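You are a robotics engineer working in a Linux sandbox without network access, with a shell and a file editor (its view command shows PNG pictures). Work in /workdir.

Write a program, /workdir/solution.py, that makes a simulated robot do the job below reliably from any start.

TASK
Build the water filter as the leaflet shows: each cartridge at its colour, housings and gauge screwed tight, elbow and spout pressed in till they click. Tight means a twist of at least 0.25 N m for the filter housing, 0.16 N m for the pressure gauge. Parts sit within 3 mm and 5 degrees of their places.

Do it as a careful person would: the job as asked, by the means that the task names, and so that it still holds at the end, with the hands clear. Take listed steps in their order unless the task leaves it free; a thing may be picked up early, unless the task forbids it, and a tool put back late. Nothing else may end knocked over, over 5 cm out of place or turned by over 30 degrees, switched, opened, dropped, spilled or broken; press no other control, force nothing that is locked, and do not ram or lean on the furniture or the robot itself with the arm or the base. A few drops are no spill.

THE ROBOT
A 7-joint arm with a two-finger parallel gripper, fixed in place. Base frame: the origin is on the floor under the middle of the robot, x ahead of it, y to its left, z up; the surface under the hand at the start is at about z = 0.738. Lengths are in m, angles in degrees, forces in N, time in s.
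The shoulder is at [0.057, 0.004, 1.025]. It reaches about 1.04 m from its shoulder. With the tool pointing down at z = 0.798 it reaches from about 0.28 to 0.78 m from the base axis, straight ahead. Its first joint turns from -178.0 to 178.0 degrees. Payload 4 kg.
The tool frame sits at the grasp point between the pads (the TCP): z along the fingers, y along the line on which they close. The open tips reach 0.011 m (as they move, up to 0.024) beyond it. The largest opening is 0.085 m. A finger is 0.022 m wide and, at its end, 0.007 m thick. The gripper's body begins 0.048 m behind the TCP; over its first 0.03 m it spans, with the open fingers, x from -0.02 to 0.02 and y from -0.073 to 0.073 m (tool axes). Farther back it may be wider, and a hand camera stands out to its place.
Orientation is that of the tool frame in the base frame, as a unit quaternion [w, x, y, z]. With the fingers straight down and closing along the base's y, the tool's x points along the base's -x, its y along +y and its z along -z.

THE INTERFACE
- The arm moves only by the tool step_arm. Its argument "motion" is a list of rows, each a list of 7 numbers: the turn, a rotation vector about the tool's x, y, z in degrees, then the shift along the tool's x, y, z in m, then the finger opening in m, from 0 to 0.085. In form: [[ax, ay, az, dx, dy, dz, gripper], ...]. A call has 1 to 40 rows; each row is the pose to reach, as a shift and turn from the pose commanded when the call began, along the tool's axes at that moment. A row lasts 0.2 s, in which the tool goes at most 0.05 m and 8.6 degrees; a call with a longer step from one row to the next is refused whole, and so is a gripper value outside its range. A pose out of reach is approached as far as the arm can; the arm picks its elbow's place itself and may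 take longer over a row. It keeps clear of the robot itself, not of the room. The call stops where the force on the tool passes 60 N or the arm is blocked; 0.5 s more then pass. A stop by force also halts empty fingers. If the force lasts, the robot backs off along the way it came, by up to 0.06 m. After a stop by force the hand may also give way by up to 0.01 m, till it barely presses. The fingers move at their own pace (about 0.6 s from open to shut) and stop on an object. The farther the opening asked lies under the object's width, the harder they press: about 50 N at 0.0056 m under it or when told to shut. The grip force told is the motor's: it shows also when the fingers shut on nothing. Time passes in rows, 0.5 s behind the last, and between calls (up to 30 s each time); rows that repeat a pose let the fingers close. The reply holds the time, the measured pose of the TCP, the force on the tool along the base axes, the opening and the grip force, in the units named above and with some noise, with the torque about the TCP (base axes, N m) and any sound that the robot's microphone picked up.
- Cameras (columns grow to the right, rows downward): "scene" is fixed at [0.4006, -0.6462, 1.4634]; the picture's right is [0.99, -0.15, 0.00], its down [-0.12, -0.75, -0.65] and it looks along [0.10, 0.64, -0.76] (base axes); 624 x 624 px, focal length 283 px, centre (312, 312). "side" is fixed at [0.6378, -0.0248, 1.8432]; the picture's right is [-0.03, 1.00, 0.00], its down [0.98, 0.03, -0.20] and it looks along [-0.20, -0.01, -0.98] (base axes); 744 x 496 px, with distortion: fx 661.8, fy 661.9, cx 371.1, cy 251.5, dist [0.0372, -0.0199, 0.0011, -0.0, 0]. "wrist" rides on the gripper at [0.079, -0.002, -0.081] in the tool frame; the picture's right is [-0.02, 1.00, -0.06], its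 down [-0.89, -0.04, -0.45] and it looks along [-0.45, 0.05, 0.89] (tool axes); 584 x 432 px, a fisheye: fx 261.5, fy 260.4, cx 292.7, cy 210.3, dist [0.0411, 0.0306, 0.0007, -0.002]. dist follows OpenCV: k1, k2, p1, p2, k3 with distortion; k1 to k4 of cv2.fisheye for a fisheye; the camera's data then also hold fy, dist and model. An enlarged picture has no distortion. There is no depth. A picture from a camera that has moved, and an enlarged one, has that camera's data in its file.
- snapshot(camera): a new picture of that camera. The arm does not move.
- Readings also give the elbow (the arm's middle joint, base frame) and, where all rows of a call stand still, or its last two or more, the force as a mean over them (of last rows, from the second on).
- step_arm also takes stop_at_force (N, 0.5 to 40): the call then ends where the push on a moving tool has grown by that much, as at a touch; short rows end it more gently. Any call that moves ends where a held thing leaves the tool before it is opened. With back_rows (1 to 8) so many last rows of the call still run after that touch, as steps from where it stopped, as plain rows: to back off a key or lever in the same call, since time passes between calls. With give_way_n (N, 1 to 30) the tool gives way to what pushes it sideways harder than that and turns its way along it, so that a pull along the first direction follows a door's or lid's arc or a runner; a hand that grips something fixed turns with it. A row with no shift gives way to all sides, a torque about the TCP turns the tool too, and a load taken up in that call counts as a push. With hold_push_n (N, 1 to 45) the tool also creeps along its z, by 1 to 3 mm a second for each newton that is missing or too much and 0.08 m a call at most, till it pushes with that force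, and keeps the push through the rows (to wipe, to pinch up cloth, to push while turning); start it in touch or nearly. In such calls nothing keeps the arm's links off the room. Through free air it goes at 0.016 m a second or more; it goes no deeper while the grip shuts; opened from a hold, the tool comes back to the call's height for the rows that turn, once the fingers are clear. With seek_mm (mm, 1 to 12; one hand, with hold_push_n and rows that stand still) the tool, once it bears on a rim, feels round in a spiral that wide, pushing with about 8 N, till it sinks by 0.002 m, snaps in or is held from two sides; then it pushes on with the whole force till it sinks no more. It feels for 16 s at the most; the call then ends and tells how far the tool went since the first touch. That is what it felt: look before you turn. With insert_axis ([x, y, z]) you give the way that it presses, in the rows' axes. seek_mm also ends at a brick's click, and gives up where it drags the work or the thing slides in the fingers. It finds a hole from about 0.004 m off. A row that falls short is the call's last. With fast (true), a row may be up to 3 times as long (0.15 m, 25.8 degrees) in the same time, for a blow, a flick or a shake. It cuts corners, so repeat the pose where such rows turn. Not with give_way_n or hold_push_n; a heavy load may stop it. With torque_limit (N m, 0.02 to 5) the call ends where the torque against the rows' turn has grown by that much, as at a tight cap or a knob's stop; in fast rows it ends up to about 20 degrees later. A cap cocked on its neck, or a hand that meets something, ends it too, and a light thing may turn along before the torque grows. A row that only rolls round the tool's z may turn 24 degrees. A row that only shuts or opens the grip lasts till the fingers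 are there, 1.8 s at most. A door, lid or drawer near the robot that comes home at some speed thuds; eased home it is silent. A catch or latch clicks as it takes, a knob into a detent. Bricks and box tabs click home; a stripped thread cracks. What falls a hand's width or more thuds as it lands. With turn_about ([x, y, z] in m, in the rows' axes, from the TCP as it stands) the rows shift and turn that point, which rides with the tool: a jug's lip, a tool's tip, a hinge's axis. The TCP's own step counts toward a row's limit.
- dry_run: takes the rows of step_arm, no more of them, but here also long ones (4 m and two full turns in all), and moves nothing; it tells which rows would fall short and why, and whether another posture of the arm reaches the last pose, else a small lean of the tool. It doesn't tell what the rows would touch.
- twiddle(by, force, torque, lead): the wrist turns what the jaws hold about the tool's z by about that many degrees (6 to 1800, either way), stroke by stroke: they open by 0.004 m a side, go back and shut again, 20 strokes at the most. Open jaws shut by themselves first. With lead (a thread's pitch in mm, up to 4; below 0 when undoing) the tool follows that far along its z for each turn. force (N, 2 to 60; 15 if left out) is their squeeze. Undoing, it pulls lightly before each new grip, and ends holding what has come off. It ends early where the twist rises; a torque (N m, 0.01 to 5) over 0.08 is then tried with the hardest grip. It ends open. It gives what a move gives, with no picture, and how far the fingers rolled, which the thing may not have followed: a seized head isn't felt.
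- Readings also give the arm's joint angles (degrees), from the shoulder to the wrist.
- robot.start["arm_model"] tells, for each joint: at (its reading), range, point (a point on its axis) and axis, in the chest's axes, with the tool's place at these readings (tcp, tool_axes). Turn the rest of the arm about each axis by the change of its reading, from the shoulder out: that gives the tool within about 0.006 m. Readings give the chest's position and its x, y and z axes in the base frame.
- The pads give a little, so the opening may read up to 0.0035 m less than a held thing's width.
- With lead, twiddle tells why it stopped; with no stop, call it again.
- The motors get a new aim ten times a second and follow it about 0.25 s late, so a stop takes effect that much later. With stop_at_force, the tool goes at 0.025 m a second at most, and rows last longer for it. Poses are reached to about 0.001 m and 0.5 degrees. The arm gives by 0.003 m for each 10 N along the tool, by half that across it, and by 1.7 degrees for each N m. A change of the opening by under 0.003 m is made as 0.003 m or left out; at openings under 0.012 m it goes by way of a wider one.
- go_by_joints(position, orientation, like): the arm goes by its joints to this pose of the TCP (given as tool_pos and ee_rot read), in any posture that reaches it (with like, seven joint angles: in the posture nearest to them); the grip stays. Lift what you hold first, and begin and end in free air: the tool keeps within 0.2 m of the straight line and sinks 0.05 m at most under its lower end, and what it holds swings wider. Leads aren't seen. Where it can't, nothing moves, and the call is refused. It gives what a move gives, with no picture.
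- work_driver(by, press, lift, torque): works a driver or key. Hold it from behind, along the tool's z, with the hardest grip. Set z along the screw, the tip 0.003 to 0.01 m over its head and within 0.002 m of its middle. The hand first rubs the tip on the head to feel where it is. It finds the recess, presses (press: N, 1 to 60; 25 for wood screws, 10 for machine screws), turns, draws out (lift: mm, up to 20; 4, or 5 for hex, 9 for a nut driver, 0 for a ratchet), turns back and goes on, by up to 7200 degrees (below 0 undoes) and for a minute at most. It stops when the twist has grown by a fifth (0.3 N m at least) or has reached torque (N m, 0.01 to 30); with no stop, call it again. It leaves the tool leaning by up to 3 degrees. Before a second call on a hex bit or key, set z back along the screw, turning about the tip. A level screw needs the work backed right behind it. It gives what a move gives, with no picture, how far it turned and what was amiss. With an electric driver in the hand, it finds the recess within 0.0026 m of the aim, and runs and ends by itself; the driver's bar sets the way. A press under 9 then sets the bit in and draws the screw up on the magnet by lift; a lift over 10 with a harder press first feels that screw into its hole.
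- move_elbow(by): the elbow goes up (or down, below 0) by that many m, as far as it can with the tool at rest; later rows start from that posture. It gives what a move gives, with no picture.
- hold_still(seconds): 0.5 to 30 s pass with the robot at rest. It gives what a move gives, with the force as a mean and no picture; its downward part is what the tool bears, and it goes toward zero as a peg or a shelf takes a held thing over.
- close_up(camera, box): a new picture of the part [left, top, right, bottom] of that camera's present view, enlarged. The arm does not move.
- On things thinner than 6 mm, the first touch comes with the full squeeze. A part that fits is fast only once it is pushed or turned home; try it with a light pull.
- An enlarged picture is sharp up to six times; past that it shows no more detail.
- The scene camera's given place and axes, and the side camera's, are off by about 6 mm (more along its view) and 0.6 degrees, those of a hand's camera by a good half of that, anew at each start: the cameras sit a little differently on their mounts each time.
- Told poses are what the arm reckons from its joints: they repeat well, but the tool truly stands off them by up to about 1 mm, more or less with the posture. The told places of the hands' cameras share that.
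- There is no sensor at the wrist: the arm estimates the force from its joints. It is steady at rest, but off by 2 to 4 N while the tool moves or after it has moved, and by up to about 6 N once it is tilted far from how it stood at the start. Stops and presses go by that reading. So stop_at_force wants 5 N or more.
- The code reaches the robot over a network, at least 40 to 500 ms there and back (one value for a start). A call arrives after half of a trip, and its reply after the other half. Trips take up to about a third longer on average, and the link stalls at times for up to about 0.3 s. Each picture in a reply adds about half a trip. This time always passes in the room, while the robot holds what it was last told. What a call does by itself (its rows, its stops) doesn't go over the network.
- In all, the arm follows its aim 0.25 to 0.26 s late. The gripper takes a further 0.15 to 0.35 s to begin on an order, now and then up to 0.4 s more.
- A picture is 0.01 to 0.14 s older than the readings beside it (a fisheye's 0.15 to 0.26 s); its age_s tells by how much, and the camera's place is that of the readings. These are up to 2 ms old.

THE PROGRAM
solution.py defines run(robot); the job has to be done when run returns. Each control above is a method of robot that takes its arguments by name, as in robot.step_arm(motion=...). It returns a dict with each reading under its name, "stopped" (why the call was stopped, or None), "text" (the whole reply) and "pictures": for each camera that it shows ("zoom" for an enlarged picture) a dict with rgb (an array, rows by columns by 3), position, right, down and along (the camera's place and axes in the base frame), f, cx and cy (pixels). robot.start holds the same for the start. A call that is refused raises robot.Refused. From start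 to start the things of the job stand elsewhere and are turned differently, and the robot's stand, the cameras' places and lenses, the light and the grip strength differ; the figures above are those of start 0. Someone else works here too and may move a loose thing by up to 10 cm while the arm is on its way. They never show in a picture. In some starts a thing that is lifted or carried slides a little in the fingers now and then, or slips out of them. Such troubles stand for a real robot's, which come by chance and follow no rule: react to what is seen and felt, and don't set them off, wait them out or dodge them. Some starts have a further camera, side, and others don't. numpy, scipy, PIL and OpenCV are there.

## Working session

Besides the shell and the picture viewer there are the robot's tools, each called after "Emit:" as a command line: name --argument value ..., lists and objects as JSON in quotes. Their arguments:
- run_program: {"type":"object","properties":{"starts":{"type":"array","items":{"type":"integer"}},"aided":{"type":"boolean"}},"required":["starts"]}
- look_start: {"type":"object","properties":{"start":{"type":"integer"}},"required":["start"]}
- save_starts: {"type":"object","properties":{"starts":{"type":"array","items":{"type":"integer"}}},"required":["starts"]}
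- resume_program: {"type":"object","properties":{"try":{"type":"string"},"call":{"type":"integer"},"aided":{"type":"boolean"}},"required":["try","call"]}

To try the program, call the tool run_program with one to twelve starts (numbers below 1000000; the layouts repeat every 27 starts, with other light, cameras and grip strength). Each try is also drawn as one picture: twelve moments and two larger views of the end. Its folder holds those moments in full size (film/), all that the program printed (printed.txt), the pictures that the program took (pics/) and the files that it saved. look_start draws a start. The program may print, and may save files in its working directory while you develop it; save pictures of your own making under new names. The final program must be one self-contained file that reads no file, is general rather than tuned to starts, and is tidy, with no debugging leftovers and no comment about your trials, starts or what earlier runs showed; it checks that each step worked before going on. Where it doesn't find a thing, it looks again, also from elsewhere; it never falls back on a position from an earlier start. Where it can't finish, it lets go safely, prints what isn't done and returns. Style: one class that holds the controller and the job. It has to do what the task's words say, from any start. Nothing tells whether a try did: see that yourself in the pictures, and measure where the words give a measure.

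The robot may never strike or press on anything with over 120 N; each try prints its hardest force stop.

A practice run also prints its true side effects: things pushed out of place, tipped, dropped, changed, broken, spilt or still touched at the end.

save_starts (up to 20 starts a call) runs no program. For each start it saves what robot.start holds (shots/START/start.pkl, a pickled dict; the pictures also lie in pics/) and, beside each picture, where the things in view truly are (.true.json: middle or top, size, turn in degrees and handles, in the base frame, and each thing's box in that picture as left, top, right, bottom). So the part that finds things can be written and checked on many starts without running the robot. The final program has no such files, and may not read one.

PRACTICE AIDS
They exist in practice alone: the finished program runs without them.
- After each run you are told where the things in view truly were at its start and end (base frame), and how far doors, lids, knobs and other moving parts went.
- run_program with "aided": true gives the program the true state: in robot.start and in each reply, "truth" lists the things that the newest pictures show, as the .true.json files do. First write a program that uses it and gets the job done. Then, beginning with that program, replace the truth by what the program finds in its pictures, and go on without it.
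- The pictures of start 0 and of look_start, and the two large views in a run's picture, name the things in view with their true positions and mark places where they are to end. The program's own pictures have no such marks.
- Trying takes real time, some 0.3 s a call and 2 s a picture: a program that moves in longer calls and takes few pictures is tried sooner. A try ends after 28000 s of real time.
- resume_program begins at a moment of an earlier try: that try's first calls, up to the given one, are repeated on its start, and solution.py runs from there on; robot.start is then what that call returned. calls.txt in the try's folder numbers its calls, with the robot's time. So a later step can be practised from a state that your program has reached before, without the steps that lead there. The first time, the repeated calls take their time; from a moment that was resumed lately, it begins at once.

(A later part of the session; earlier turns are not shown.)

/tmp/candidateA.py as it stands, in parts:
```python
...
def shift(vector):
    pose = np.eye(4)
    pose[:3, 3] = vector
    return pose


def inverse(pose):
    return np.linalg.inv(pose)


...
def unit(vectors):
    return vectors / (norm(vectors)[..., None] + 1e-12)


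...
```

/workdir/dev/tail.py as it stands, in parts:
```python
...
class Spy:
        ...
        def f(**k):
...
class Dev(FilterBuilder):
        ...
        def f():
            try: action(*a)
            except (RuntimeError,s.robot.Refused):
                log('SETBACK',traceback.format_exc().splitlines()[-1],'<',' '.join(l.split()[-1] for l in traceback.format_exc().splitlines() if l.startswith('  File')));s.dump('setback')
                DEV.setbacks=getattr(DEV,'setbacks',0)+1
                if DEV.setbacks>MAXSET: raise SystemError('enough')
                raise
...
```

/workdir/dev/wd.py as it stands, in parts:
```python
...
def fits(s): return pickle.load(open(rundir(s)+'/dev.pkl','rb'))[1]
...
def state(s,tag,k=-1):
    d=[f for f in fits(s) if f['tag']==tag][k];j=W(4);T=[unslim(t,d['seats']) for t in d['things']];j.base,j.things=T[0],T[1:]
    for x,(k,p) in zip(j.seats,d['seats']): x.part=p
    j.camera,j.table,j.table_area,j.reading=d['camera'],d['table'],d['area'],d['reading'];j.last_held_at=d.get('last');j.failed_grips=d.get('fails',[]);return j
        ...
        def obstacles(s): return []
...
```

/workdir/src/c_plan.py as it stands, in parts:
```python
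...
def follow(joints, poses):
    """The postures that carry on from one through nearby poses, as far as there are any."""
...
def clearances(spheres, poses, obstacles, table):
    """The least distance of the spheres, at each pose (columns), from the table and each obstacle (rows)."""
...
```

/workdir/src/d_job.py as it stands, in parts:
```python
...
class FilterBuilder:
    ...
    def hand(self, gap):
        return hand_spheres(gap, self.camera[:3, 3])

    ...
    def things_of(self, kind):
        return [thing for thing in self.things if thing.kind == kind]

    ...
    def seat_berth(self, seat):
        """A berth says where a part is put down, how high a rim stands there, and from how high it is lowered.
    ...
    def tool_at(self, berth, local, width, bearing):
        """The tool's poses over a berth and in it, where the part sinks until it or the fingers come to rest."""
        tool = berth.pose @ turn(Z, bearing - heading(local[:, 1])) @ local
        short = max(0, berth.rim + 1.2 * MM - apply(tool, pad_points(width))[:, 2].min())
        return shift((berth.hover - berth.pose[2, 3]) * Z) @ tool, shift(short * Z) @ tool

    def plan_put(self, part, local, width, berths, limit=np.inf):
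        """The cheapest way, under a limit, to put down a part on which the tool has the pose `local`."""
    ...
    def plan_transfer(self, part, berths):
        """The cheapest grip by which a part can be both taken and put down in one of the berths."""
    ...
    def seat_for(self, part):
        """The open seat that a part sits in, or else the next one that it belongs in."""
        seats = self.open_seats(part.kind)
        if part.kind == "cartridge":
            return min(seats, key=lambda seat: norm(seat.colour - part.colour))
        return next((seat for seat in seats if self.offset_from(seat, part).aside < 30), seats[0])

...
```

```bash
cd /workdir && sed -n 481,970p src/d_job.py; cat dev/e21.py
```

```text
        Elbow and spout are let go a little early, lest they click before they are turned the right way.
        """
        rim = self.spot_on(self.base, seat.at, PORT_TOP)[2, 3]
        foot = SEATED[seat.kind][0] + 4 * (seat.kind not in ROUND)
        above = SEATED["cartridge"][0] + 115 if seat.kind == "housing" else PORT_TOP + 28
        return Record(pose=self.spot_on(self.base, seat.at, foot), rim=rim, cost=0, seat=seat,
                      hover=self.spot_on(self.base, seat.at, above)[2, 3])

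    def side_berths(self, part):
        """Places where a part can wait for a better grip; they cost more with every wait, most where it was before."""
        berths = []
        for block, at in product(self.things_of("block"), BLOCK_HOLES if part.kind in STEMS else ()):
            mouth = self.spot_on(block, at, BLOCK_TOP)[:3, 3]
            if all(distance_to(other, mouth + 0.015 * Z) > 0.03 for other in self.obstacles(but=block)):
                berths.append(Record(pose=self.spot_on(block, at, BLOCK_TOP - STEMS[part.kind]), rim=mouth[2],
                                     hover=mouth[2] + 0.028, cost=5, seat=None))
        for (spot, room), attitude in product(self.free_spots(), attitudes(part.kind)):
            upright = attitude[2, 2] > 0.9
            if room > part.shape.radius + 0.005 and attitude[2, 2] > -0.9 and not (upright and part.kind in STEMS):
                for yaw in (0,) if upright else range(-90, 91, 30):
                    inward = turn(Z, heading(SHOULDER - spot) + yaw - heading(attitude[:, 2]))
                    lying = resting(part.kind, inward @ attitude, self.table, part.scale)
                    pose = shift((spot - middle_of(lying)) * (1, 1, 0)) @ lying.pose
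                    effort = 0 if upright else abs(yaw) / 180 + regrip_strain(changed(lying, pose=pose))
                    berths.append(Record(pose=pose, rim=self.table, hover=pose[2, 3] + 0.03, seat=None,
                                         cost=8 - 3 * attitude[2, 2] + effort))
        for berth, pose in product(berths, self.waits):
            alike = norm((berth.pose - pose)[:3, 3]) < 0.06 and angle(berth.pose[:3, 2], pose[:3, 2]) < 20
            berth.cost += 1 + 3 * alike
        return berths

    def tool_at(self, berth, local, width, bearing):
        """The tool's poses over a berth and in it, where the part sinks until it or the fingers come to rest."""
        tool = berth.pose @ turn(Z, bearing - heading(local[:, 1])) @ local
        short = max(0, berth.rim + 1.2 * MM - apply(tool, pad_points(width))[:, 2].min())
        return shift((berth.hover - berth.pose[2, 3]) * Z) @ tool, shift(short * Z) @ tool

    def plan_put(self, part, local, width, berths, limit=np.inf):
        """The cheapest way, under a limit, to put down a part on which the tool has the pose `local`."""
        best, spheres = Record(cost=limit), self.hand(width + 0.01)
        for berth, bearing in product(berths, range(0, 360, 15)):
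            spin = abs(wrap(bearing - heading(local[:, 1]))) * (part.kind not in ROUND)
            if part.kind not in ROUND and berth.pose[2, 2] < 0.9:
                bearing, spin = bearing + heading(local[:, 1]), 360 * bearing
            if berth.cost >= best.cost or spin > (90 if part.kind == "spout" else 180):
                continue
            over, tool = self.tool_at(berth, local, width, bearing)
            poses = [over, (over + tool) / 2, tool, way_out(tool, changed(part, pose=berth.pose))]
            cost = berth.cost + slant(tool) + spin / 150
            if tool[2, 2] < 0.1 and abs(tool[2, 1]) < 0.2 + 0.3 * bool(berth.seat) and cost < best.cost:
                joints, effort = easiest_posture(poses)
                if cost + effort < best.cost:
                    cost += effort + crowding(spheres, poses, self.obstacles(but=part), self.table)
                    best = Record(cost=cost, berth=berth, bearing=bearing, joints=joints) if cost < best.cost else best
        return best

    def plan_take(self, part, grip):
        """Adds to a grip the tool's pose, the opening, the posture to come from and the cost."""
        grip.tool = part.pose @ grip.local
        felt = 3 * MM if part.kind == "ring" else 0
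        way_in = [grip.tool @ shift(-back * Z) for back in (STAND_OFF, 0.025, 0.012, felt)]
        grip.joints, effort = easiest_posture([way_in[0], grip.tool, shift(0.03 * Z) @ grip.tool])
        grip.cost += effort + 1.5 * self.failed_grips.count(grip.family)
        if grip.cost < np.inf:
            others, spares = self.obstacles(but=part), [(0.007, 0.7)] + [(0.014, 0)] * (part.kind != "ring")
            cost, grip.opening = min((crowding(self.hand(grip.width + spare), way_in, others, self.table) + extra,
                                      grip.width + spare) for spare, extra in spares)
            grip.cost += cost + slant(grip.tool) + 3.5 * hides_own_foot(part, apply(grip.local, self.camera[:3, 3]))
            own = clearances(self.hand(grip.width + 3 * MM), way_in, [part], 0).min()
            if part.kind != "ring" and own < -0.5 * MM:
                grip.cost = np.inf
        return grip

    def plan_transfer(self, part, berths):
        """The cheapest grip by which a part can be both taken and put down in one of the berths."""
        best, tried = Record(cost=np.inf), set()
        for grip in sorted((self.plan_take(part, grip) for grip in grips_on(part, self.table)), key=lambda g: g.cost):
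            family = grip.family if part.kind in ROUND else id(grip)
            if grip.cost < best.cost and family not in tried:
                tried.add(family)
                grip.cost += self.plan_put(part, grip.local, grip.width, berths, best.cost).cost
                best = grip if grip.cost < best.cost else best
        return best

    def plan_twist(self, part, turns):
        """The grip from above that turns a seated part farthest toward one of the turns (degrees, upward axis)."""
        options = []
        for grip in grips_on(part, self.table):
            from_above = angle(grip.local[:3, 2], -Z) < (1 if part.kind in ROUND else 31)
            if from_above and self.plan_take(part, grip).cost < np.inf:
                for wanted in turns:
                    angles = np.linspace(0, wanted, int(abs(wanted) / 10) + 2)
                    poses = [part.pose @ turn(Z, degrees) @ shift(-4 * MM * Z) @ grip.local for degrees in angles]
                    room = clearances(self.hand(grip.opening), poses, self.obstacles(but=part), self.table).min(0)
                    count = min(len(follow(grip.joints, poses)), np.argmin(np.r_[room, 0] > MM))
                    if count > 1:
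                        reached = angles[count - 1]
                        effort = strain(follow(grip.joints, poses[:count])[-1])
                        options.append(changed(grip, turn=reached, cost=grip.cost + effort + abs(wanted - reached) / 10
                                               + 3 * (reached != wanted) + abs(wanted) / 180))
        if not options:
            raise RuntimeError(f"there is no room to turn the {part.kind}")
        return min(options, key=lambda option: option.cost)

    def escapes(self, part):
        """For each level direction in which a part can slide, the length that gives it most room, and a cost."""
        skin, others, shifts = apply(part.pose, part.shape.skin[::3]), self.obstacles(but=part), []
        column = np.vstack([skin, skin + 0.06 * Z, skin + 0.12 * Z])

        def room(points):
            return min(0.07, *(distance_to(other, points).min() for other in others))

        for way in CIRCLE[::2]:
            options = []
            for length in np.arange(0.015, 0.155, 0.015):
                if room(skin + length * way) < min(0, room(skin)) - 3 * MM:
                    break
                end = middle_of(part) + length * way
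                outside = max(0, -self.depth_in_area(end), norm((end - SHOULDER)[:2]) - 0.67)
                options.append((10 * length + 150 * outside - 100 * room(column + length * way), length))
            shifts += [(*option, way) for option in sorted(options)[:1]]
        return sorted(shifts, key=lambda option: option[0])

    def plan_push(self, part):
        """The cheapest stroke of the shut finger tips that pushes a part into the open."""
        best, spheres, others = Record(cost=np.inf), self.hand(0), self.obstacles(but=part)
        skin, middle = apply(part.pose, part.shape.skin), middle_of(part)
        leans = [turn(axis, lean) for lean in (0, 25, 45) for axis in (CIRCLE[::6] if lean else [X])]
        hands = [lean @ turn(Z, roll) @ HAND_DOWN @ shift(-tip_reach(0) * Z)
                 for lean in leans for roll in (0, 90, 180, 270)]
        heights = (0, max(middle[2] - 6 * MM, self.table + 1.5 * MM)), (1.5, skin[:, 2].max() - 4 * MM)
        for (cost, length, way), (extra, height), hand in product(self.escapes(part), heights, hands):
            tips = np.r_[middle[:2], height] + (((skin - middle) @ way).min() - 0.017) * way
            start = shift(tips) @ turn(Z, heading(way)) @ hand
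            start[2, 3] += height - apply(start, pad_points(0))[:, 2].min()
            cost += extra + slant(start)
            if cost < best.cost:
                stroke = [shift(far * way) @ start for far in np.linspace(0, length + 0.008, 6)]
                poses = [start @ shift(-STAND_OFF * Z), *stroke]
                joints, effort = easiest_posture(poses)
                if effort < np.inf and (crowding(spheres, poses[:2], [part], self.table)
                                        + crowding(spheres, poses, others, self.table)) < 1.5:
                    best = Record(cost=cost, joints=joints, start=start, end=poses[-1], shift=length * way)
        return best

    # ------------------------------------------------------------------ handling

    def reach_for(self, part, grip):
        """Brings the open fingers round a part, checking on the way that it is still there.

        A ring is so thin that the tips are left pressing lightly on what it lies on.
        """
        self.grip_family = grip.family
        self.set_fingers(max(grip.opening, 0.03))
        self.travel(grip.joints)
        before = part.pose
        if not self.glance(part, (2, 2, 0.5, 0.3, 0.3, 2)).seen:
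            raise RuntimeError(f"the {part.kind} has moved")
        if part.kind in ROUND:
            part.pose = part.pose @ turn(Z, -rotation_vector(inverse(before) @ part.pose)[2])
        tool = part.pose @ grip.local
        self.opening = grip.opening
        self.move(tool @ shift(-(STAND_OFF - 5 * MM) * Z))
        touched = self.feel(tool @ shift(2.2 * MM * (part.kind == "ring") * Z))
        if self.short_of(tool) > 2.5 * MM:
            raise RuntimeError(f"the fingers met something on their way to the {part.kind}")
        if touched:
            self.move(tool @ shift((MM * (2 if part.kind == "ring" else -0.7) - self.short_of(tool)) * Z))

    def shut_on(self, part, grip):
        self.set_fingers(0)
        if not grip.width * 0.75 - 2 * MM < self.gap < grip.width + 4 * MM:
            raise RuntimeError(f"the fingers missed the {part.kind}")

    def take(self, part, grip):
        self.reach_for(part, grip)
        self.shut_on(part, grip)
        self.things = [thing for thing in self.things if thing is not part]
        self.held = changed(part, pose=inverse(grip.local), width=grip.width)
        self.move(shift(0.035 * Z) @ self.tool, pace=0.008)
        self.measure_load()

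    def release(self):
        """Stops pushing, opens the fingers a little and draws them back."""
        part, self.held = self.held and self.load(), None
        if norm(self.way_to(self.tool)[3:]) > 2 * MM:
            self.move(self.tool)
        self.set_fingers(max(self.gap + 0.01, 0.014))
        self.move(way_out(self.aim, part), pace=0.01)

    def hover(self, berths):
        """Carries the held part over the best berth until it and the base are seen to be as planned."""
        looked = False
        for _ in range(5):
            plan = self.plan_put(self.held, inverse(self.held.pose), self.held.width, berths())
            if plan.cost == np.inf:
                break
            self.travel(plan.joints)
            seat = plan.berth.seat
            if seat and self.base_has_moved() and not looked:
                looked = self.find_base()
                continue
            self.measure_load()
            berth = self.seat_berth(seat) if seat else plan.berth
            over, tool = self.tool_at(berth, inverse(self.held.pose), self.held.width, plan.bearing)
            if norm(self.way_to(over)[:3]) < 6 and norm(self.way_to(over)[3:]) < 0.012:
                self.align(over)
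                return berth, tool
        raise RuntimeError(f"the {self.held.kind} can't be put down as it is held")

    def lower(self, berth, tool):
        """Lowers the held part into a berth, dabbing round in rings where it catches; tells whether it went in.

        Where the fingers let a stem in by a few mm only, it counts as in from half of that, or once it has sunk
        clearly below the level at which the other dabs ended.
        """
        over, levels = self.aim, []
        depth = berth.rim + MM - (tool @ self.held.pose)[2, 3]
        allowed = np.clip(depth / 2, 1.7 * MM, 4 * MM) if self.held.kind in STEMS else 4 * MM
        inner = [0 * Z, 1.5 * CIRCLE[::8]]
        for offset in MM * np.vstack([*inner, 3 * CIRCLE[::4], *inner, 4.5 * CIRCLE[::3]]):
            if levels:
                self.move(shift(offset + (levels[-1] + 3 * MM) * Z) @ tool)
            self.feel(shift(offset - 2 * MM * Z) @ tool)
            levels.append(self.tool[2, 3] - tool[2, 3])
            sunk = levels[-1] < min(4 * MM, np.median(levels) - 2.5 * MM)
            if levels[-1] < allowed or sunk or berth.rim == self.table:
                self.move(shift(offset + (levels[-1] + 0.4 * MM) * Z) @ tool)
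                return True
        self.move(over)
        return False

    def put(self, berths):
        """Puts the held part down in the best of the berths and lets go; gives the part as it is then."""
        for _ in range(2):
            berth, tool = self.hover(berths)
            if self.lower(berth, tool):
                break
            self.find_base()
        else:
            raise RuntimeError(f"the {self.held.kind} doesn't go in")
        part = self.load()
        part.pose[2, 3] = berth.pose[2, 3]
        self.things.append(part)
        self.waits = [] if berth.seat else [*self.waits, berth.pose]
        self.release()
        seen = part.kind in ("cartridge", *TWIST) and self.glance(part, (1.5, 1.5, 1, 1.5, 1.5, 15), least=SURE).seen
        if not (seen and berth.seat and self.sits_in(berth.seat, part)):
            self.examine(part)
        return part

    def offset_from(self, seat, part):
        """How far a part is from home: sideways and upward (mm), and its lean and turn (degrees)."""
        local = inverse(self.spot_on(self.base, seat.at, SEATED[seat.kind][1])) @ part.pose
        return Record(aside=norm(local[:2, 3]) / MM, above=local[2, 3] / MM, lean=angle(local[:3, 2], Z),
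                      turn=heading(local[:, 0]) * (part.kind not in ROUND))

    def sits_in(self, seat, part):
        off, (first, home) = self.offset_from(seat, part), SEATED[seat.kind]
        if first == home:
            return off.aside < 4.5 and off.above < 4 and off.lean < 7
        return off.aside < 8 and off.above < first - home + 6 and off.lean < 20

    def thumb_on(self, ring, seat):
        """Wipes the high side of a ring that has caught on its boss off the rim, with the shut finger tips."""
        outward = -unit(ring.pose[:3, 2] * (1, 1, 0))
        tips = self.spot_on(self.base, seat.at, PORT_TOP)[:3, 3] + 0.021 * ring.scale * outward
        tools = [shift(tips + tip_reach(0) * Z) @ turn(Z, heading(outward) + roll) @ HAND_DOWN for roll in (90, -90)]
        (joints, cost), tool = min(((easiest_posture([shift(0.025 * Z) @ tool, tool]), tool) for tool in tools),
                                   key=lambda option: option[0][1])
        if cost == np.inf:
            raise RuntimeError("the ring is out of reach")
        self.set_fingers(0)
        self.travel(joints)
        self.feel(shift(-1.5 * MM * Z) @ tool)
        self.move(shift(0.012 * outward - 1.5 * MM * Z) @ tool, pace=1.5 * MM)
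        self.feel(shift(0.012 * outward - 0.011 * Z) @ tool)
        self.move(shift(0.016 * outward + 0.04 * Z) @ tool, pace=0.01)
        ring.pose = self.seat_berth(seat).pose
        self.examine(ring)

    def push_clear(self, part):
        """Pushes a part that the fingers can't get round away from what stands beside it."""
        stroke = self.plan_push(part) if part.score > SURE else None
        if stroke is None or stroke.cost == np.inf:
            raise RuntimeError(f"the {part.kind} can't be gripped where it lies")
        self.set_fingers(0)
        self.travel(stroke.joints)
        if self.feel(stroke.start):
            raise RuntimeError(f"the fingers met something on their way to the {part.kind}")
        self.feel(stroke.end)
        part.pose = shift(stroke.shift + (self.tool - stroke.end)[:3, 3]) @ part.pose
        self.move(shift(-4 * MM * unit(stroke.shift)) @ self.aim @ shift(-STAND_OFF * Z), pace=0.01)
        self.examine(part)

    def roll(self, degrees, pace, **options):
        """Rolls the tool about its axis; tells whether that was stopped."""
        count = min(40, int(abs(degrees) / pace) + 1)
        return self.step(np.linspace(0, (0, 0, degrees, 0, 0, 0), count + 1)[1:], **options)

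    def tighten(self, twist):
        """Turns on in small steps, for as long as the twist, measured at rest, is under the one asked for."""
        for _ in range(20):
            self.roll(0.8, 0.5)
            if self.reading["torque"][2] > twist:
                return

    def screw(self, part):
        """Screws a seated part down, stroke by stroke, until the twist that letting go takes away is enough."""
        grip = self.plan_twist(part, [-220])
        self.reach_for(part, grip)
        start, turned, (enough, aimed) = self.aim, 0, TWIST[part.kind]
        while turned < 2000:
            self.shut_on(part, grip)
            stopped = self.roll(-grip.turn, 8, hold_push_n=5, torque_limit=aimed)
            if stopped:
                self.tighten(aimed)
            loaded = self.reading["torque"][2]
            rolled = (heading((inverse(start) @ self.tool)[:, 0]) + 10) % 360 - 10
            height = self.tool[2, 3] - start[2, 3]
            self.set_fingers(grip.width + 0.008)
            twist = loaded - self.reading["torque"][2]
            if stopped and twist > enough:
                print(f"The {part.kind} is tight at {twist:.2f} N m.")
                self.release()
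                return
            aimed = TWIST[part.kind][1] + stopped * max(0, self.reading["torque"][2])
            turned += max(rolled, 30)
            self.roll(-rolled, 23)
            self.align(shift(height * Z) @ start)
        raise RuntimeError(f"the {part.kind} doesn't get tight")

    def orient(self, part, seat):
        """Turns a seated part the right way, measuring it anew after every larger turn, and ends holding it."""
        for _ in range(6):
            self.check_base()
            off = self.offset_from(seat, part).turn
            grip = self.plan_twist(part, [-off, 360 * np.sign(off) - off] if part.kind == "elbow" else [-off])
            self.reach_for(part, grip)
            self.shut_on(part, grip)
            height = (self.offset_from(seat, part).above + 1) * MM
            upright = self.spot_on(self.base, seat.at, SEATED[seat.kind][1]) @ shift(height * Z)
            for degrees in np.linspace(off, off + grip.turn, int(abs(grip.turn) / 30) + 2)[1:]:
                self.move(upright @ turn(Z, degrees) @ grip.local)
            if abs(off) < 6 and abs(off + grip.turn) < 1:
                return
            part.pose = upright @ turn(Z, off + grip.turn)
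            self.release()
            self.examine(part)
        raise RuntimeError(f"the {part.kind} can't be turned the right way")

    def press(self, part, seat):
        """Presses a seated part straight down, ever harder, until it clicks."""
        self.orient(part, seat)
        self.pause()
        idle = np.array(self.reading["force"])
        for _ in range(30):
            push = self.reading["force"] - idle
            if "snap" in self.sounds or norm(self.reading["force"]) > 54:
                break
            way = MM * np.r_[np.clip(0.1 * push[:2], -1, 1), -2 if push[2] < 40 else -1.2]
            if self.step([np.r_[0, 0, 0, way @ self.aim[:3, :3]]]):
                break
        self.release()
        if "snap" not in self.sounds:
            raise RuntimeError(f"the {part.kind} didn't click")
        print(f"The {part.kind} clicked.")

    # ------------------------------------------------------------------ the steps

    def seat_for(self, part):
        """The open seat that a part sits in, or else the next one that it belongs in."""
        seats = self.open_seats(part.kind)
        if part.kind == "cartridge":
            return min(seats, key=lambda seat: norm(seat.colour - part.colour))
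        return next((seat for seat in seats if self.offset_from(seat, part).aside < 30), seats[0])

    def rank(self, part):
        """Parts that lie on the base come first, being in the others' way; then those that are easiest to get at."""
        on_base = distance_to(self.base, (*middle_of(part)[:2], self.table + 0.02)) < 0
        cost = 0 if on_base else self.plan_transfer(part, [self.seat_berth(self.seat_for(part))]).cost
        return part.score < SEEN, cost

    def mount_next(self, kind):
        """Takes a part to its seat, by way of other places if it needs another grip, and makes it fast."""
        parts = self.things_of(kind)
        if not parts:
            raise RuntimeError(f"no {kind} is in sight")
        part = parts[0] if len(parts) == 1 else min(parts, key=self.rank)
        self.examine(part)
        seat, earlier_loss = self.seat_for(part), self.last_held_at

        def berths():
            return [self.seat_berth(seat), *self.side_berths(part)]

        for _ in range(7):
            if self.sits_in(seat, part):
                break
            if kind == "ring" and self.offset_from(seat, part).aside < 6:
                self.thumb_on(part, seat)
                continue
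            grip = self.plan_transfer(part, berths())
            if grip.cost == np.inf:
                self.push_clear(part)
                continue
            self.take(part, grip)
            part = self.put(berths)
        else:
            raise RuntimeError(f"the {kind} doesn't stay in its seat")
        if kind in TWIST:
            self.screw(part)
        elif kind in PORTS and "snap" not in self.sounds:
            self.press(part, seat)
        self.confirm(part, seat)
        self.last_held_at = earlier_loss

    def confirm(self, part, seat):
        """Checks that a part is home, and from then on counts it as a piece of the base."""
        if part.kind not in ("ring", "cartridge"):
            part.pose = self.spot_on(self.base, seat.at, SEATED[seat.kind][1])
            self.examine(part)
            self.check_base()
            off = self.offset_from(seat, part)
            if max(off.aside, abs(off.above)) > 3 or max(off.lean, abs(off.turn)) > 5:
                raise RuntimeError(f"the {part.kind} isn't home")
        seat.part = inverse(self.base.pose) @ part.pose
        self.things = [thing for thing in self.things if thing is not part]
        size = MM * self.base.scale
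        mounted = [(None, apply(seat.part, corners * size) / size)
                   for seat in self.seats if seat.part is not None for _, corners in SHAPES[seat.kind]]
        self.base.shape = make_shape(SHAPES["base"] + mounted, self.base.scale)

    def attempt(self, action, *arguments):
        """Runs an action; tells whether it went through."""
        try:
            action(*arguments)
        except (RuntimeError, self.robot.Refused) as trouble:
            print(f"Setback: {trouble}")
            return False
        return True

    def lay_aside(self):
        """Lays the held part on a free piece of the table, however it is held."""
        spot = self.free_spots()[0][0]
        over = shift(spot + 0.16 * Z) @ turn(Z, heading(spot - SHOULDER)) @ turn(X, 180)
        joints, cost = easiest_posture([over])
        if cost < np.inf:
            self.attempt(self.travel, joints)
        self.feel(shift(-0.165 * Z) @ self.aim)
        self.release()

    def let_go(self):
        """Leaves the hand empty and above things; a part that it carries is first set down."""
        self.attempt(self.pause)
        if self.held:
            self.attempt(self.put, lambda: self.side_berths(self.held))
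        if self.held:
            self.attempt(self.lay_aside)
        if self.held or clearances(self.hand(self.gap), [self.tool], self.obstacles(), self.table).min() < 0.012:
            self.release()
        if self.tool[2, 3] < self.table + 0.22:
            self.travel(raised(self.joints, 0.1))

    def go_home(self):
        """Takes the hand high over the table, with the elbow up."""
        home = shift((0.42, 0, self.table + 0.41))
        if self.base:
            self.travel(easiest_posture([home @ turn(X, 180)])[0])
        else:
            self.move(shift(home[:3, 3] - self.tool[:3, 3]) @ self.tool, pace=0.04)
            self.swing(easiest_posture([home @ turn(X, 180)])[0])

    def build(self):
        self.attempt(self.go_home)
        going_well = False
        for kind in PARTS:
            self.sounds = ""
            while self.open_seats(kind) and len(self.failed_grips) < 6:
                going_well = (going_well or self.attempt(self.survey)) and self.attempt(self.mount_next, kind)
                self.failed_grips = [] if going_well else [*self.failed_grips, self.grip_family]
                self.grip_family = None
                if not going_well:
                    self.attempt(self.let_go)
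        self.attempt(self.go_home)
        missing = [seat.kind for seat in self.seats if seat.part is None]
        print(f"Not done: {', '.join(missing)}" if missing else "The filter is built.")


def run(robot):
    FilterBuilder(robot).build()
# the elbow is put in and taken out again; the last two times with the old way out
DEV.cycle=0;_next=Dev.mount_next;_way=way_out
def way_out(tool,part): return _way(tool,part if DEV.cycle<=4 else None)
def mount_next(s,kind):
    if kind!='elbow': return _next(s,kind)
    part=s.things_of('elbow')[0];s.examine(part);seat=s.seat_for(part)
    while DEV.cycle<6:
        if s.sits_in(seat,part): B=lambda:[b for b in s.side_berths(part) if b.rim==s.table];s.failed_grips=[]
        else:
            DEV.cycle+=1;B=lambda:[s.seat_berth(seat),*s.side_berths(part)];s.failed_grips=[(5+DEV.cycle%2,r) for r in (0,180)];log('CYCLE',DEV.cycle)
        g=s.plan_transfer(part,B());s.failed_grips=[]
        if g.cost==np.inf: break
        s.take(part,g);part=s.put(B)
    raise SystemError('stop')
Dev.mount_next=mount_next
```

```bash
cd /workdir && cat /tmp/t.py; echo ------; cat /tmp/t2.py; echo -----; cat dev/wd.py; echo ----; cat dev/inserts.py; cat dev/tight.py; diff -r /tmp/src_030 src
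```

```text
exec(open('/workdir/dev/wd.py').read())
def f(s):
    N=[f for f in fits(s) if f['tag']=='next'];K=[k for k,f in enumerate(N) if len(f['seats'])==12 and sum(p is not None for _,p in f['seats'])==10]
    if not K: return ''
    j=state(s,'next',K[0]);P=j.things_of('elbow')
    if not P: return ''
    p=P[0];B=[j.seat_berth(j.seat_for(p)),*j.side_berths(p)];g=j.plan_transfer(p,B)
    if g.cost==np.inf: return s[-2:]+':inf'
    return f"{s[-2:]}:{g.family[0]}{'S' if j.plan_put(p,g.local,g.width,B).berth.seat else 'x'}{g.cost:.1f}"
print(*pmap(f,[p.split('/')[-2] for p in sorted(glob.glob('/workdir/runs/02[4-8]*/dev.pkl'))]))
------
exec(open('/workdir/dev/wd.py').read())
np.set_printoptions(precision=1)
for s in ('025_start60','028_start60','026_start50','027_start28'):
    N=[f for f in fits(s) if f['tag']=='next'];K=[k for k,f in enumerate(N) if len(f['seats'])==12 and sum(p is not None for _,p in f['seats'])==10]
    j=state(s,'next',K[0]);p=j.things_of('elbow')[0];seat=j.seat_for(p)
    for _ in range(6):
        B=[j.seat_berth(seat),*j.side_berths(p)];g=j.plan_transfer(p,B);b=j.plan_put(p,g.local,g.width,B).berth
        print(s,g.family,round(g.cost,1),'SEAT' if b.seat else 'table' if b.rim==j.table else 'block',b.pose[:3,3]*1e3)
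        if b.seat: break
        p.pose=b.pose;j.waits.append(b.pose)
-----
from dv import *
exec(compile(open('/workdir/src/d_job.py').read(),'/workdir/src/d_job.py','exec'))
def W(s):
    j=FilterBuilder.__new__(FilterBuilder);vars(j).update(pickle.load(open(f'/workdir/dev/world{s}.pkl','rb')))
    for t in [j.base]+j.things: t.shape=make_thing(t.kind,t.pose,t.scale).shape
    j.failed_grips=[];j.waits=[];j.mirages=[];j.held=None;j.last_held_at=None
    return j
def why(j,p):
    print(p.kind,'at',(middle_of(p)*1e3).astype(int),'r',round(norm((middle_of(p)-SHOULDER)[:2]),2),'tilt',round(angle(p.pose[:3,2],Z)),'axis rel',round(wrap(heading(p.pose[:,2])-heading(middle_of(p)-SHOULDER))),'low',round((apply(p.pose,p.shape.cloud)[:,2].min()-j.table)*1e3,1),
      [(o.kind,int(distance_to(o,apply(p.pose,p.shape.skin)).min()*1e3)) for o in j.obstacles(but=p) if distance_to(o,apply(p.pose,p.shape.skin)).min()<.1])
    G=[j.plan_take(p,g) for g in grips_on(p,j.table)];seat=j.seat_for(p);SB=j.side_berths(p)
    for lean in sorted({g.family[0] for g in G}):
        H=[g for g in G if g.family[0]==lean];ok=[g for g in H if g.cost<np.inf]
        print('  ',lean,len(H),'reach',sum(g.joints is not None for g in H),'ok',len(ok),[(g.family[1],round(g.cost,1),round(j.plan_put(p,g.local,g.width,[j.seat_berth(seat)]).cost,1),round(j.plan_put(p,g.local,g.width,SB).cost,1)) for g in sorted(ok,key=lambda g:g.cost)[:2]],end='')
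        R=[g for g in H if g.joints is not None]
        if R and not ok:
            O=j.obstacles(but=p)+[p];C=[clearances(j.hand(g.width+.007),[g.tool@shift(-b*Z) for b in (0,.012,.025,.045)],O,j.table).min(1) for g in R];c=max(C,key=min)
            print([(n,round(x*1e3,1)) for n,x in zip(['table']+[o.kind for o in O],c) if x<.002],end='')
        print()
def plot(j,name='/tmp/a.png'):
    im=np.full((560,700,3),255,np.uint8)
    for t in sorted(j.obstacles(),key=lambda t:middle_of(t)[2]):
        for c in t.shape.corners:
            P=apply(t.pose,c);cv2.polylines(im,[cv2.convexHull(np.c_[420-P[:,1]*520,570-P[:,0]*520].astype(np.int32))],True,{'elbow':(0,0,255),'gauge':(255,0,0)}.get(t.kind,(0,0,0)))
    return im
def rundir(s): return sorted(glob.glob((f'/workdir/runs/*_start{s}' if '_' not in str(s) else f'/workdir/runs/{s}')+'/dev.pkl'))[-1][:-8]
def fits(s): return pickle.load(open(rundir(s)+'/dev.pkl','rb'))[1]
def unslim(t,seats=()):
    x=make_thing(*t)
    if x.kind=='base':
        size=MM*x.scale;x.shape=make_shape(SHAPES['base']+[(None,apply(p,c*size)/size) for k,p in seats if p is not None for _,c in SHAPES[k]],x.scale)
    return x
def state(s,tag,k=-1):
    d=[f for f in fits(s) if f['tag']==tag][k];j=W(4);T=[unslim(t,d['seats']) for t in d['things']];j.base,j.things=T[0],T[1:]
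    for x,(k,p) in zip(j.seats,d['seats']): x.part=p
    j.camera,j.table,j.table_area,j.reading=d['camera'],d['table'],d['area'],d['reading'];j.last_held_at=d.get('last');j.failed_grips=d.get('fails',[]);return j
def fitrec(s,i):
    import json
    f=[f for f in fits(s) if f.get('i')==i][0];P=sorted(glob.glob(rundir(s)+'/pics/*.png'),key=lambda p:int(p.split('/')[-1].split('_')[0]));P=[p for p in P if '/000_' not in p];views=[]
    for n,pose,tool,gap in f['views']:
        d=json.load(open(P[n-1][:-4]+'.json'));d['rgb']=cv2.imread(P[n-1])[...,::-1].copy();v=make_view(d,tool,gap,np.eye(4));v=make_view(d,tool,gap,inverse(v.pose)@pose);v.raw=d;v.tool=tool;v.gap=gap;views.append(v)
    return Record(views=views,before=unslim(f['before'],f['seats']),after=unslim(f['after'],f['seats']),others=[unslim(o,f['seats']) for o in f['others']],truth=f['truth'])
def survey(s,k):
    import json
    f=[f for f in fits(s) if f['tag']=='prestock'][k];j=state(s,'prestock',k);P=sorted(glob.glob(rundir(s)+'/pics/*.png'),key=lambda p:int(p.split('/')[-1].split('_')[0]));P=[p for p in P if '/000_' not in p];views=[]
    for n,pose,tool,gap in f['views']:
        d=json.load(open(P[n-1][:-4]+'.json'));d['rgb']=cv2.imread(P[n-1])[...,::-1].copy();v=make_view(d,tool,gap,np.eye(4));v=make_view(d,tool,gap,inverse(v.pose)@pose);v.raw=d;v.tool=tool;v.gap=gap;views.append(v)
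    return j,views,{x['name']+str(x['centre']):x for x in f['truth']}
def remeasure(r):
    v=r.views[0];b=r.before
    class J(FilterBuilder):
        tool=v.tool;gap=v.gap
        def picture(s,*a): return v
        def obstacles(s): return []
    j=J.__new__(J);j.held=changed(b,pose=inverse(v.tool)@b.pose);j.measure_load();return j.load()
def sc(v,t): return round(fit([v],t,(1,)*6,()).score,2)
----
exec(open('/workdir/dev/wd.py').read())
import re
kind=sys.argv[1]
for p in sorted(glob.glob(f'/workdir/runs/{sys.argv[2]}*/log.txt')):
    fam=None;dabs=[];err=None;on=False
    for l in open(p):
        if f' plan {kind}' in l: fam=re.search(r'\(\(.*\)',l);fam=fam and fam.group(0)
        elif f' load {kind}' in l: err=re.sub(' +',' ',l[l.find('sc '):].strip());err=re.sub(r'moved.*err','',err)[:48];dabs=[];on=True;z0=None
        elif on and '.step' in l:
            P=np.array(re.search(r' p \[([^\]]*)',l).group(1).split(),float);r=np.array(re.search(r'\[([^\]]*)',l).group(1).split(),float)
            if 'stop_at' in l:
                if z0 is None: z0=last[2]-norm(r[3:6])+2
                dabs.append(f"{P[2]-z0:.1f}"+'*'*('STOP' in l))
        elif on and dabs and re.search(f'(exam|NOTFOUND|refit) {kind}',l):
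            print(p.split('/')[-2][1:].replace('_start',':'),l.split()[0],fam,err,'|',' '.join(dabs[:12]),len(dabs),'|',l.split()[2],re.sub(' +',' ',re.search(r'moved \[[^\]]*\]',l).group(0)),l[l.find('tilt'):].split()[1]);on=False
        if ' p [' in l: last=np.array(re.search(r' p \[([^\]]*)',l).group(1).split(),float)
import glob,re,sys
for f in sorted(glob.glob(f'runs/{sys.argv[1]}*/log.txt')):
    L=open(f).read().splitlines();out=[];seq=[];kind=None;pend=False
    for i,l in enumerate(L):
        if '== next' in l: kind=l.split()[-1][0]
        if 'torque_limit' in l and 'STOP' in l:
            seq=[]
            for m in L[i+1:i+23]:
                seq.append(float(re.search(r'Tz (\S+)',m).group(1)))
                if '[0.0 0.0 1.5' not in m and '[0.0 0.0 0.8' not in m: break
            out.append(f"{kind}{len(seq)-1}:{seq[-2]-seq[-1]:.2f}({seq[-1]:.1f})");pend=True
        if pend and ' base sc' in l:
            m=re.findall(r'\[(.*?)\]',l);out[-1]+=f"r{float(m[1].split()[2]):.0f}" if 'refit' in l else 'F';pend=False
    print(f[14:16],*out)
diff -r /tmp/src_030/c_plan.py src/c_plan.py
9c9,10
< ROOMY = 0.03
---
> STAND_OFF = 0.045  # how far the hand goes straight toward a grip and away from it
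> ROOMY = 0.03  # a distance from things that needs no further thought
213a215,222
> 
> 
> def way_out(tool, part):
>     """Where the opened hand draws back to; fingers under an elbow's barb go level, lest they lift it out again."""
>     back = -tool[:3, 2]
>     if part and part.kind == "elbow" and part.pose[2, 2] > 0.9 and back[2] < 0.8:
>         back = unit(back * (1, 1, 0))
>     return shift(STAND_OFF * back) @ tool
diff -r /tmp/src_030/d_job.py src/d_job.py
10d9
< STAND_OFF = 0.045
529c528
<             poses = [over, (over + tool) / 2, tool, tool @ shift(-STAND_OFF * Z)]
---
>             poses = [over, (over + tool) / 2, tool, way_out(tool, changed(part, pose=berth.pose))]
666c665
<         self.held = None
---
>         part, self.held = self.held and self.load(), None
670c669
<         self.move(self.aim @ shift(-STAND_OFF * Z), pace=0.01)
---
>         self.move(way_out(self.aim, part), pace=0.01)
784,785c783,784
<         for _ in range(10):
<             self.roll(1.5, 1)
---
>         for _ in range(20):
>             self.roll(0.8, 0.5)
```

```bash
cd /workdir && cp -r src /tmp/src_wayout1 && cat > /tmp/t3.py <<'EOF'
exec(open('/workdir/dev/wd.py').read())
np.set_printoptions(precision=1)
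s='028_start60'
N=[f for f in fits(s) if f['tag']=='next'];K=[k for k,f in enumerate(N) if len(f['seats'])==12 and sum(p is not None for _,p in f['seats'])==10]
j=state(s,'next',K[0]);p=j.things_of('elbow')[0];seat=j.seat_for(p)
_w=way_out
way_out=lambda t,p:_w(t,None)
B=[j.seat_berth(seat)];g=j.plan_transfer(p,B);pl=j.plan_put(p,g.local,g.width,B)
over,tool=j.tool_at(pl.berth,g.local,g.width,pl.bearing)
print(g.family,g.cost,pl.bearing,pl.joints,tool[:3,3]*1e3,tool[:3,2],'barb in tool',inverse(g.local)[:3,:3]@(-X))
back=unit(-tool[:3,2]*(1,1,0))
for d in (0,.01,.015,.02,.03,.045):
    for a in (0,.03):
        P=shift(d*back)@tool@shift(-a*Z)
        print(d,a,follow(pl.joints,[tool,P])[1:],dict(zip(['table']+[o.kind for o in j.obstacles(but=p)],(clearances(j.hand(g.width+.01),[P],j.obstacles(but=p),j.table).min(1)*1e3).round(1))))
EOF
./py /tmp/t3.py
```

```text
(5, 180) 5.411538702305565 255 [23.8 69.   0.  40.8 43.7 84.8 67.1] [731.2  62.5 818. ] [ 0.1 -0.7 -0.7] barb in tool [-0.1 -1.   0.1]
0 0 [array([23.8, 71.4,  0. , 41.4, 43.9, 82.7, 65.1])] {'table': np.float64(30.0), 'base': np.float64(4.7), 'rest': np.float64(30.0), 'leaflet': np.float64(30.0), 'block': np.float64(30.0), 'spout': np.float64(30.0)}
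0 0.03 [array([25.5, 70.8, -0. , 38.7, 43.2, 86.2, 66.2])] {'table': np.float64(30.0), 'base': np.float64(9.3), 'rest': np.float64(30.0), 'leaflet': np.float64(30.0), 'block': np.float64(30.0), 'spout': np.float64(30.0)}
0.01 0 [array([24.6, 71.9,  0. , 40.3, 43.6, 83.6, 64.9])] {'table': np.float64(30.0), 'base': np.float64(-2.5), 'rest': np.float64(30.0), 'leaflet': np.float64(30.0), 'block': np.float64(30.0), 'spout': np.float64(30.0)}
0.01 0.03 [array([26.3, 71.4, -0. , 37.4, 43. , 87.2, 66.1])] {'table': np.float64(30.0), 'base': np.float64(7.2), 'rest': np.float64(30.0), 'leaflet': np.float64(30.0), 'block': np.float64(30.0), 'spout': np.float64(30.0)}
0.015 0 [array([25. , 72.1,  0. , 39.7, 43.5, 84.1, 64.9])] {'table': np.float64(30.0), 'base': np.float64(-7.4), 'rest': np.float64(30.0), 'leaflet': np.float64(30.0), 'block': np.float64(30.0), 'spout': np.float64(30.0)}
0.015 0.03 [array([26.6, 71.6,  0. , 36.7, 42.8, 87.7, 66.1])] {'table': np.float64(30.0), 'base': np.float64(3.7), 'rest': np.float64(30.0), 'leaflet': np.float64(30.0), 'block': np.float64(30.0), 'spout': np.float64(30.0)}
0.02 0 [array([25.4, 72.4, -0. , 39.1, 43.4, 84.6, 64.9])] {'table': np.float64(30.0), 'base': np.float64(-8.0), 'rest': np.float64(30.0), 'leaflet': np.float64(30.0), 'block': np.float64(30.0), 'spout': np.float64(30.0)}
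0.02 0.03 [array([27. , 71.9,  0. , 36. , 42.7, 88.3, 66.1])] {'table': np.float64(30.0), 'base': np.float64(0.4), 'rest': np.float64(30.0), 'leaflet': np.float64(30.0), 'block': np.float64(30.0), 'spout': np.float64(30.0)}
0.03 0 [array([26.2, 72.9, -0. , 37.9, 43.1, 85.7, 64.8])] {'table': np.float64(30.0), 'base': np.float64(-9.8), 'rest': np.float64(30.0), 'leaflet': np.float64(30.0), 'block': np.float64(30.0), 'spout': np.float64(30.0)}
0.03 0.03 [array([27.8, 72.6, -0. , 34.5, 42.5, 89.4, 66.2])] {'table': np.float64(30.0), 'base': np.float64(-4.8), 'rest': np.float64(30.0), 'leaflet': np.float64(30.0), 'block': np.float64(30.0), 'spout': np.float64(30.0)}
0.045 0 [array([27.3, 73.8, -0. , 35.8, 42.7, 87.3, 64.8])] {'table': np.float64(30.0), 'base': np.float64(-12.1), 'rest': np.float64(30.0), 'leaflet': np.float64(30.0), 'block': np.float64(30.0), 'spout': np.float64(30.0)}
0.045 0.03 [array([29. , 73.7,  0. , 32. , 42.1, 91.3, 66.3])] {'table': np.float64(30.0), 'base': np.float64(-8.7), 'rest': np.float64(30.0), 'leaflet': np.float64(30.0), 'block': np.float64(30.0), 'spout': np.float64(30.0)}
```

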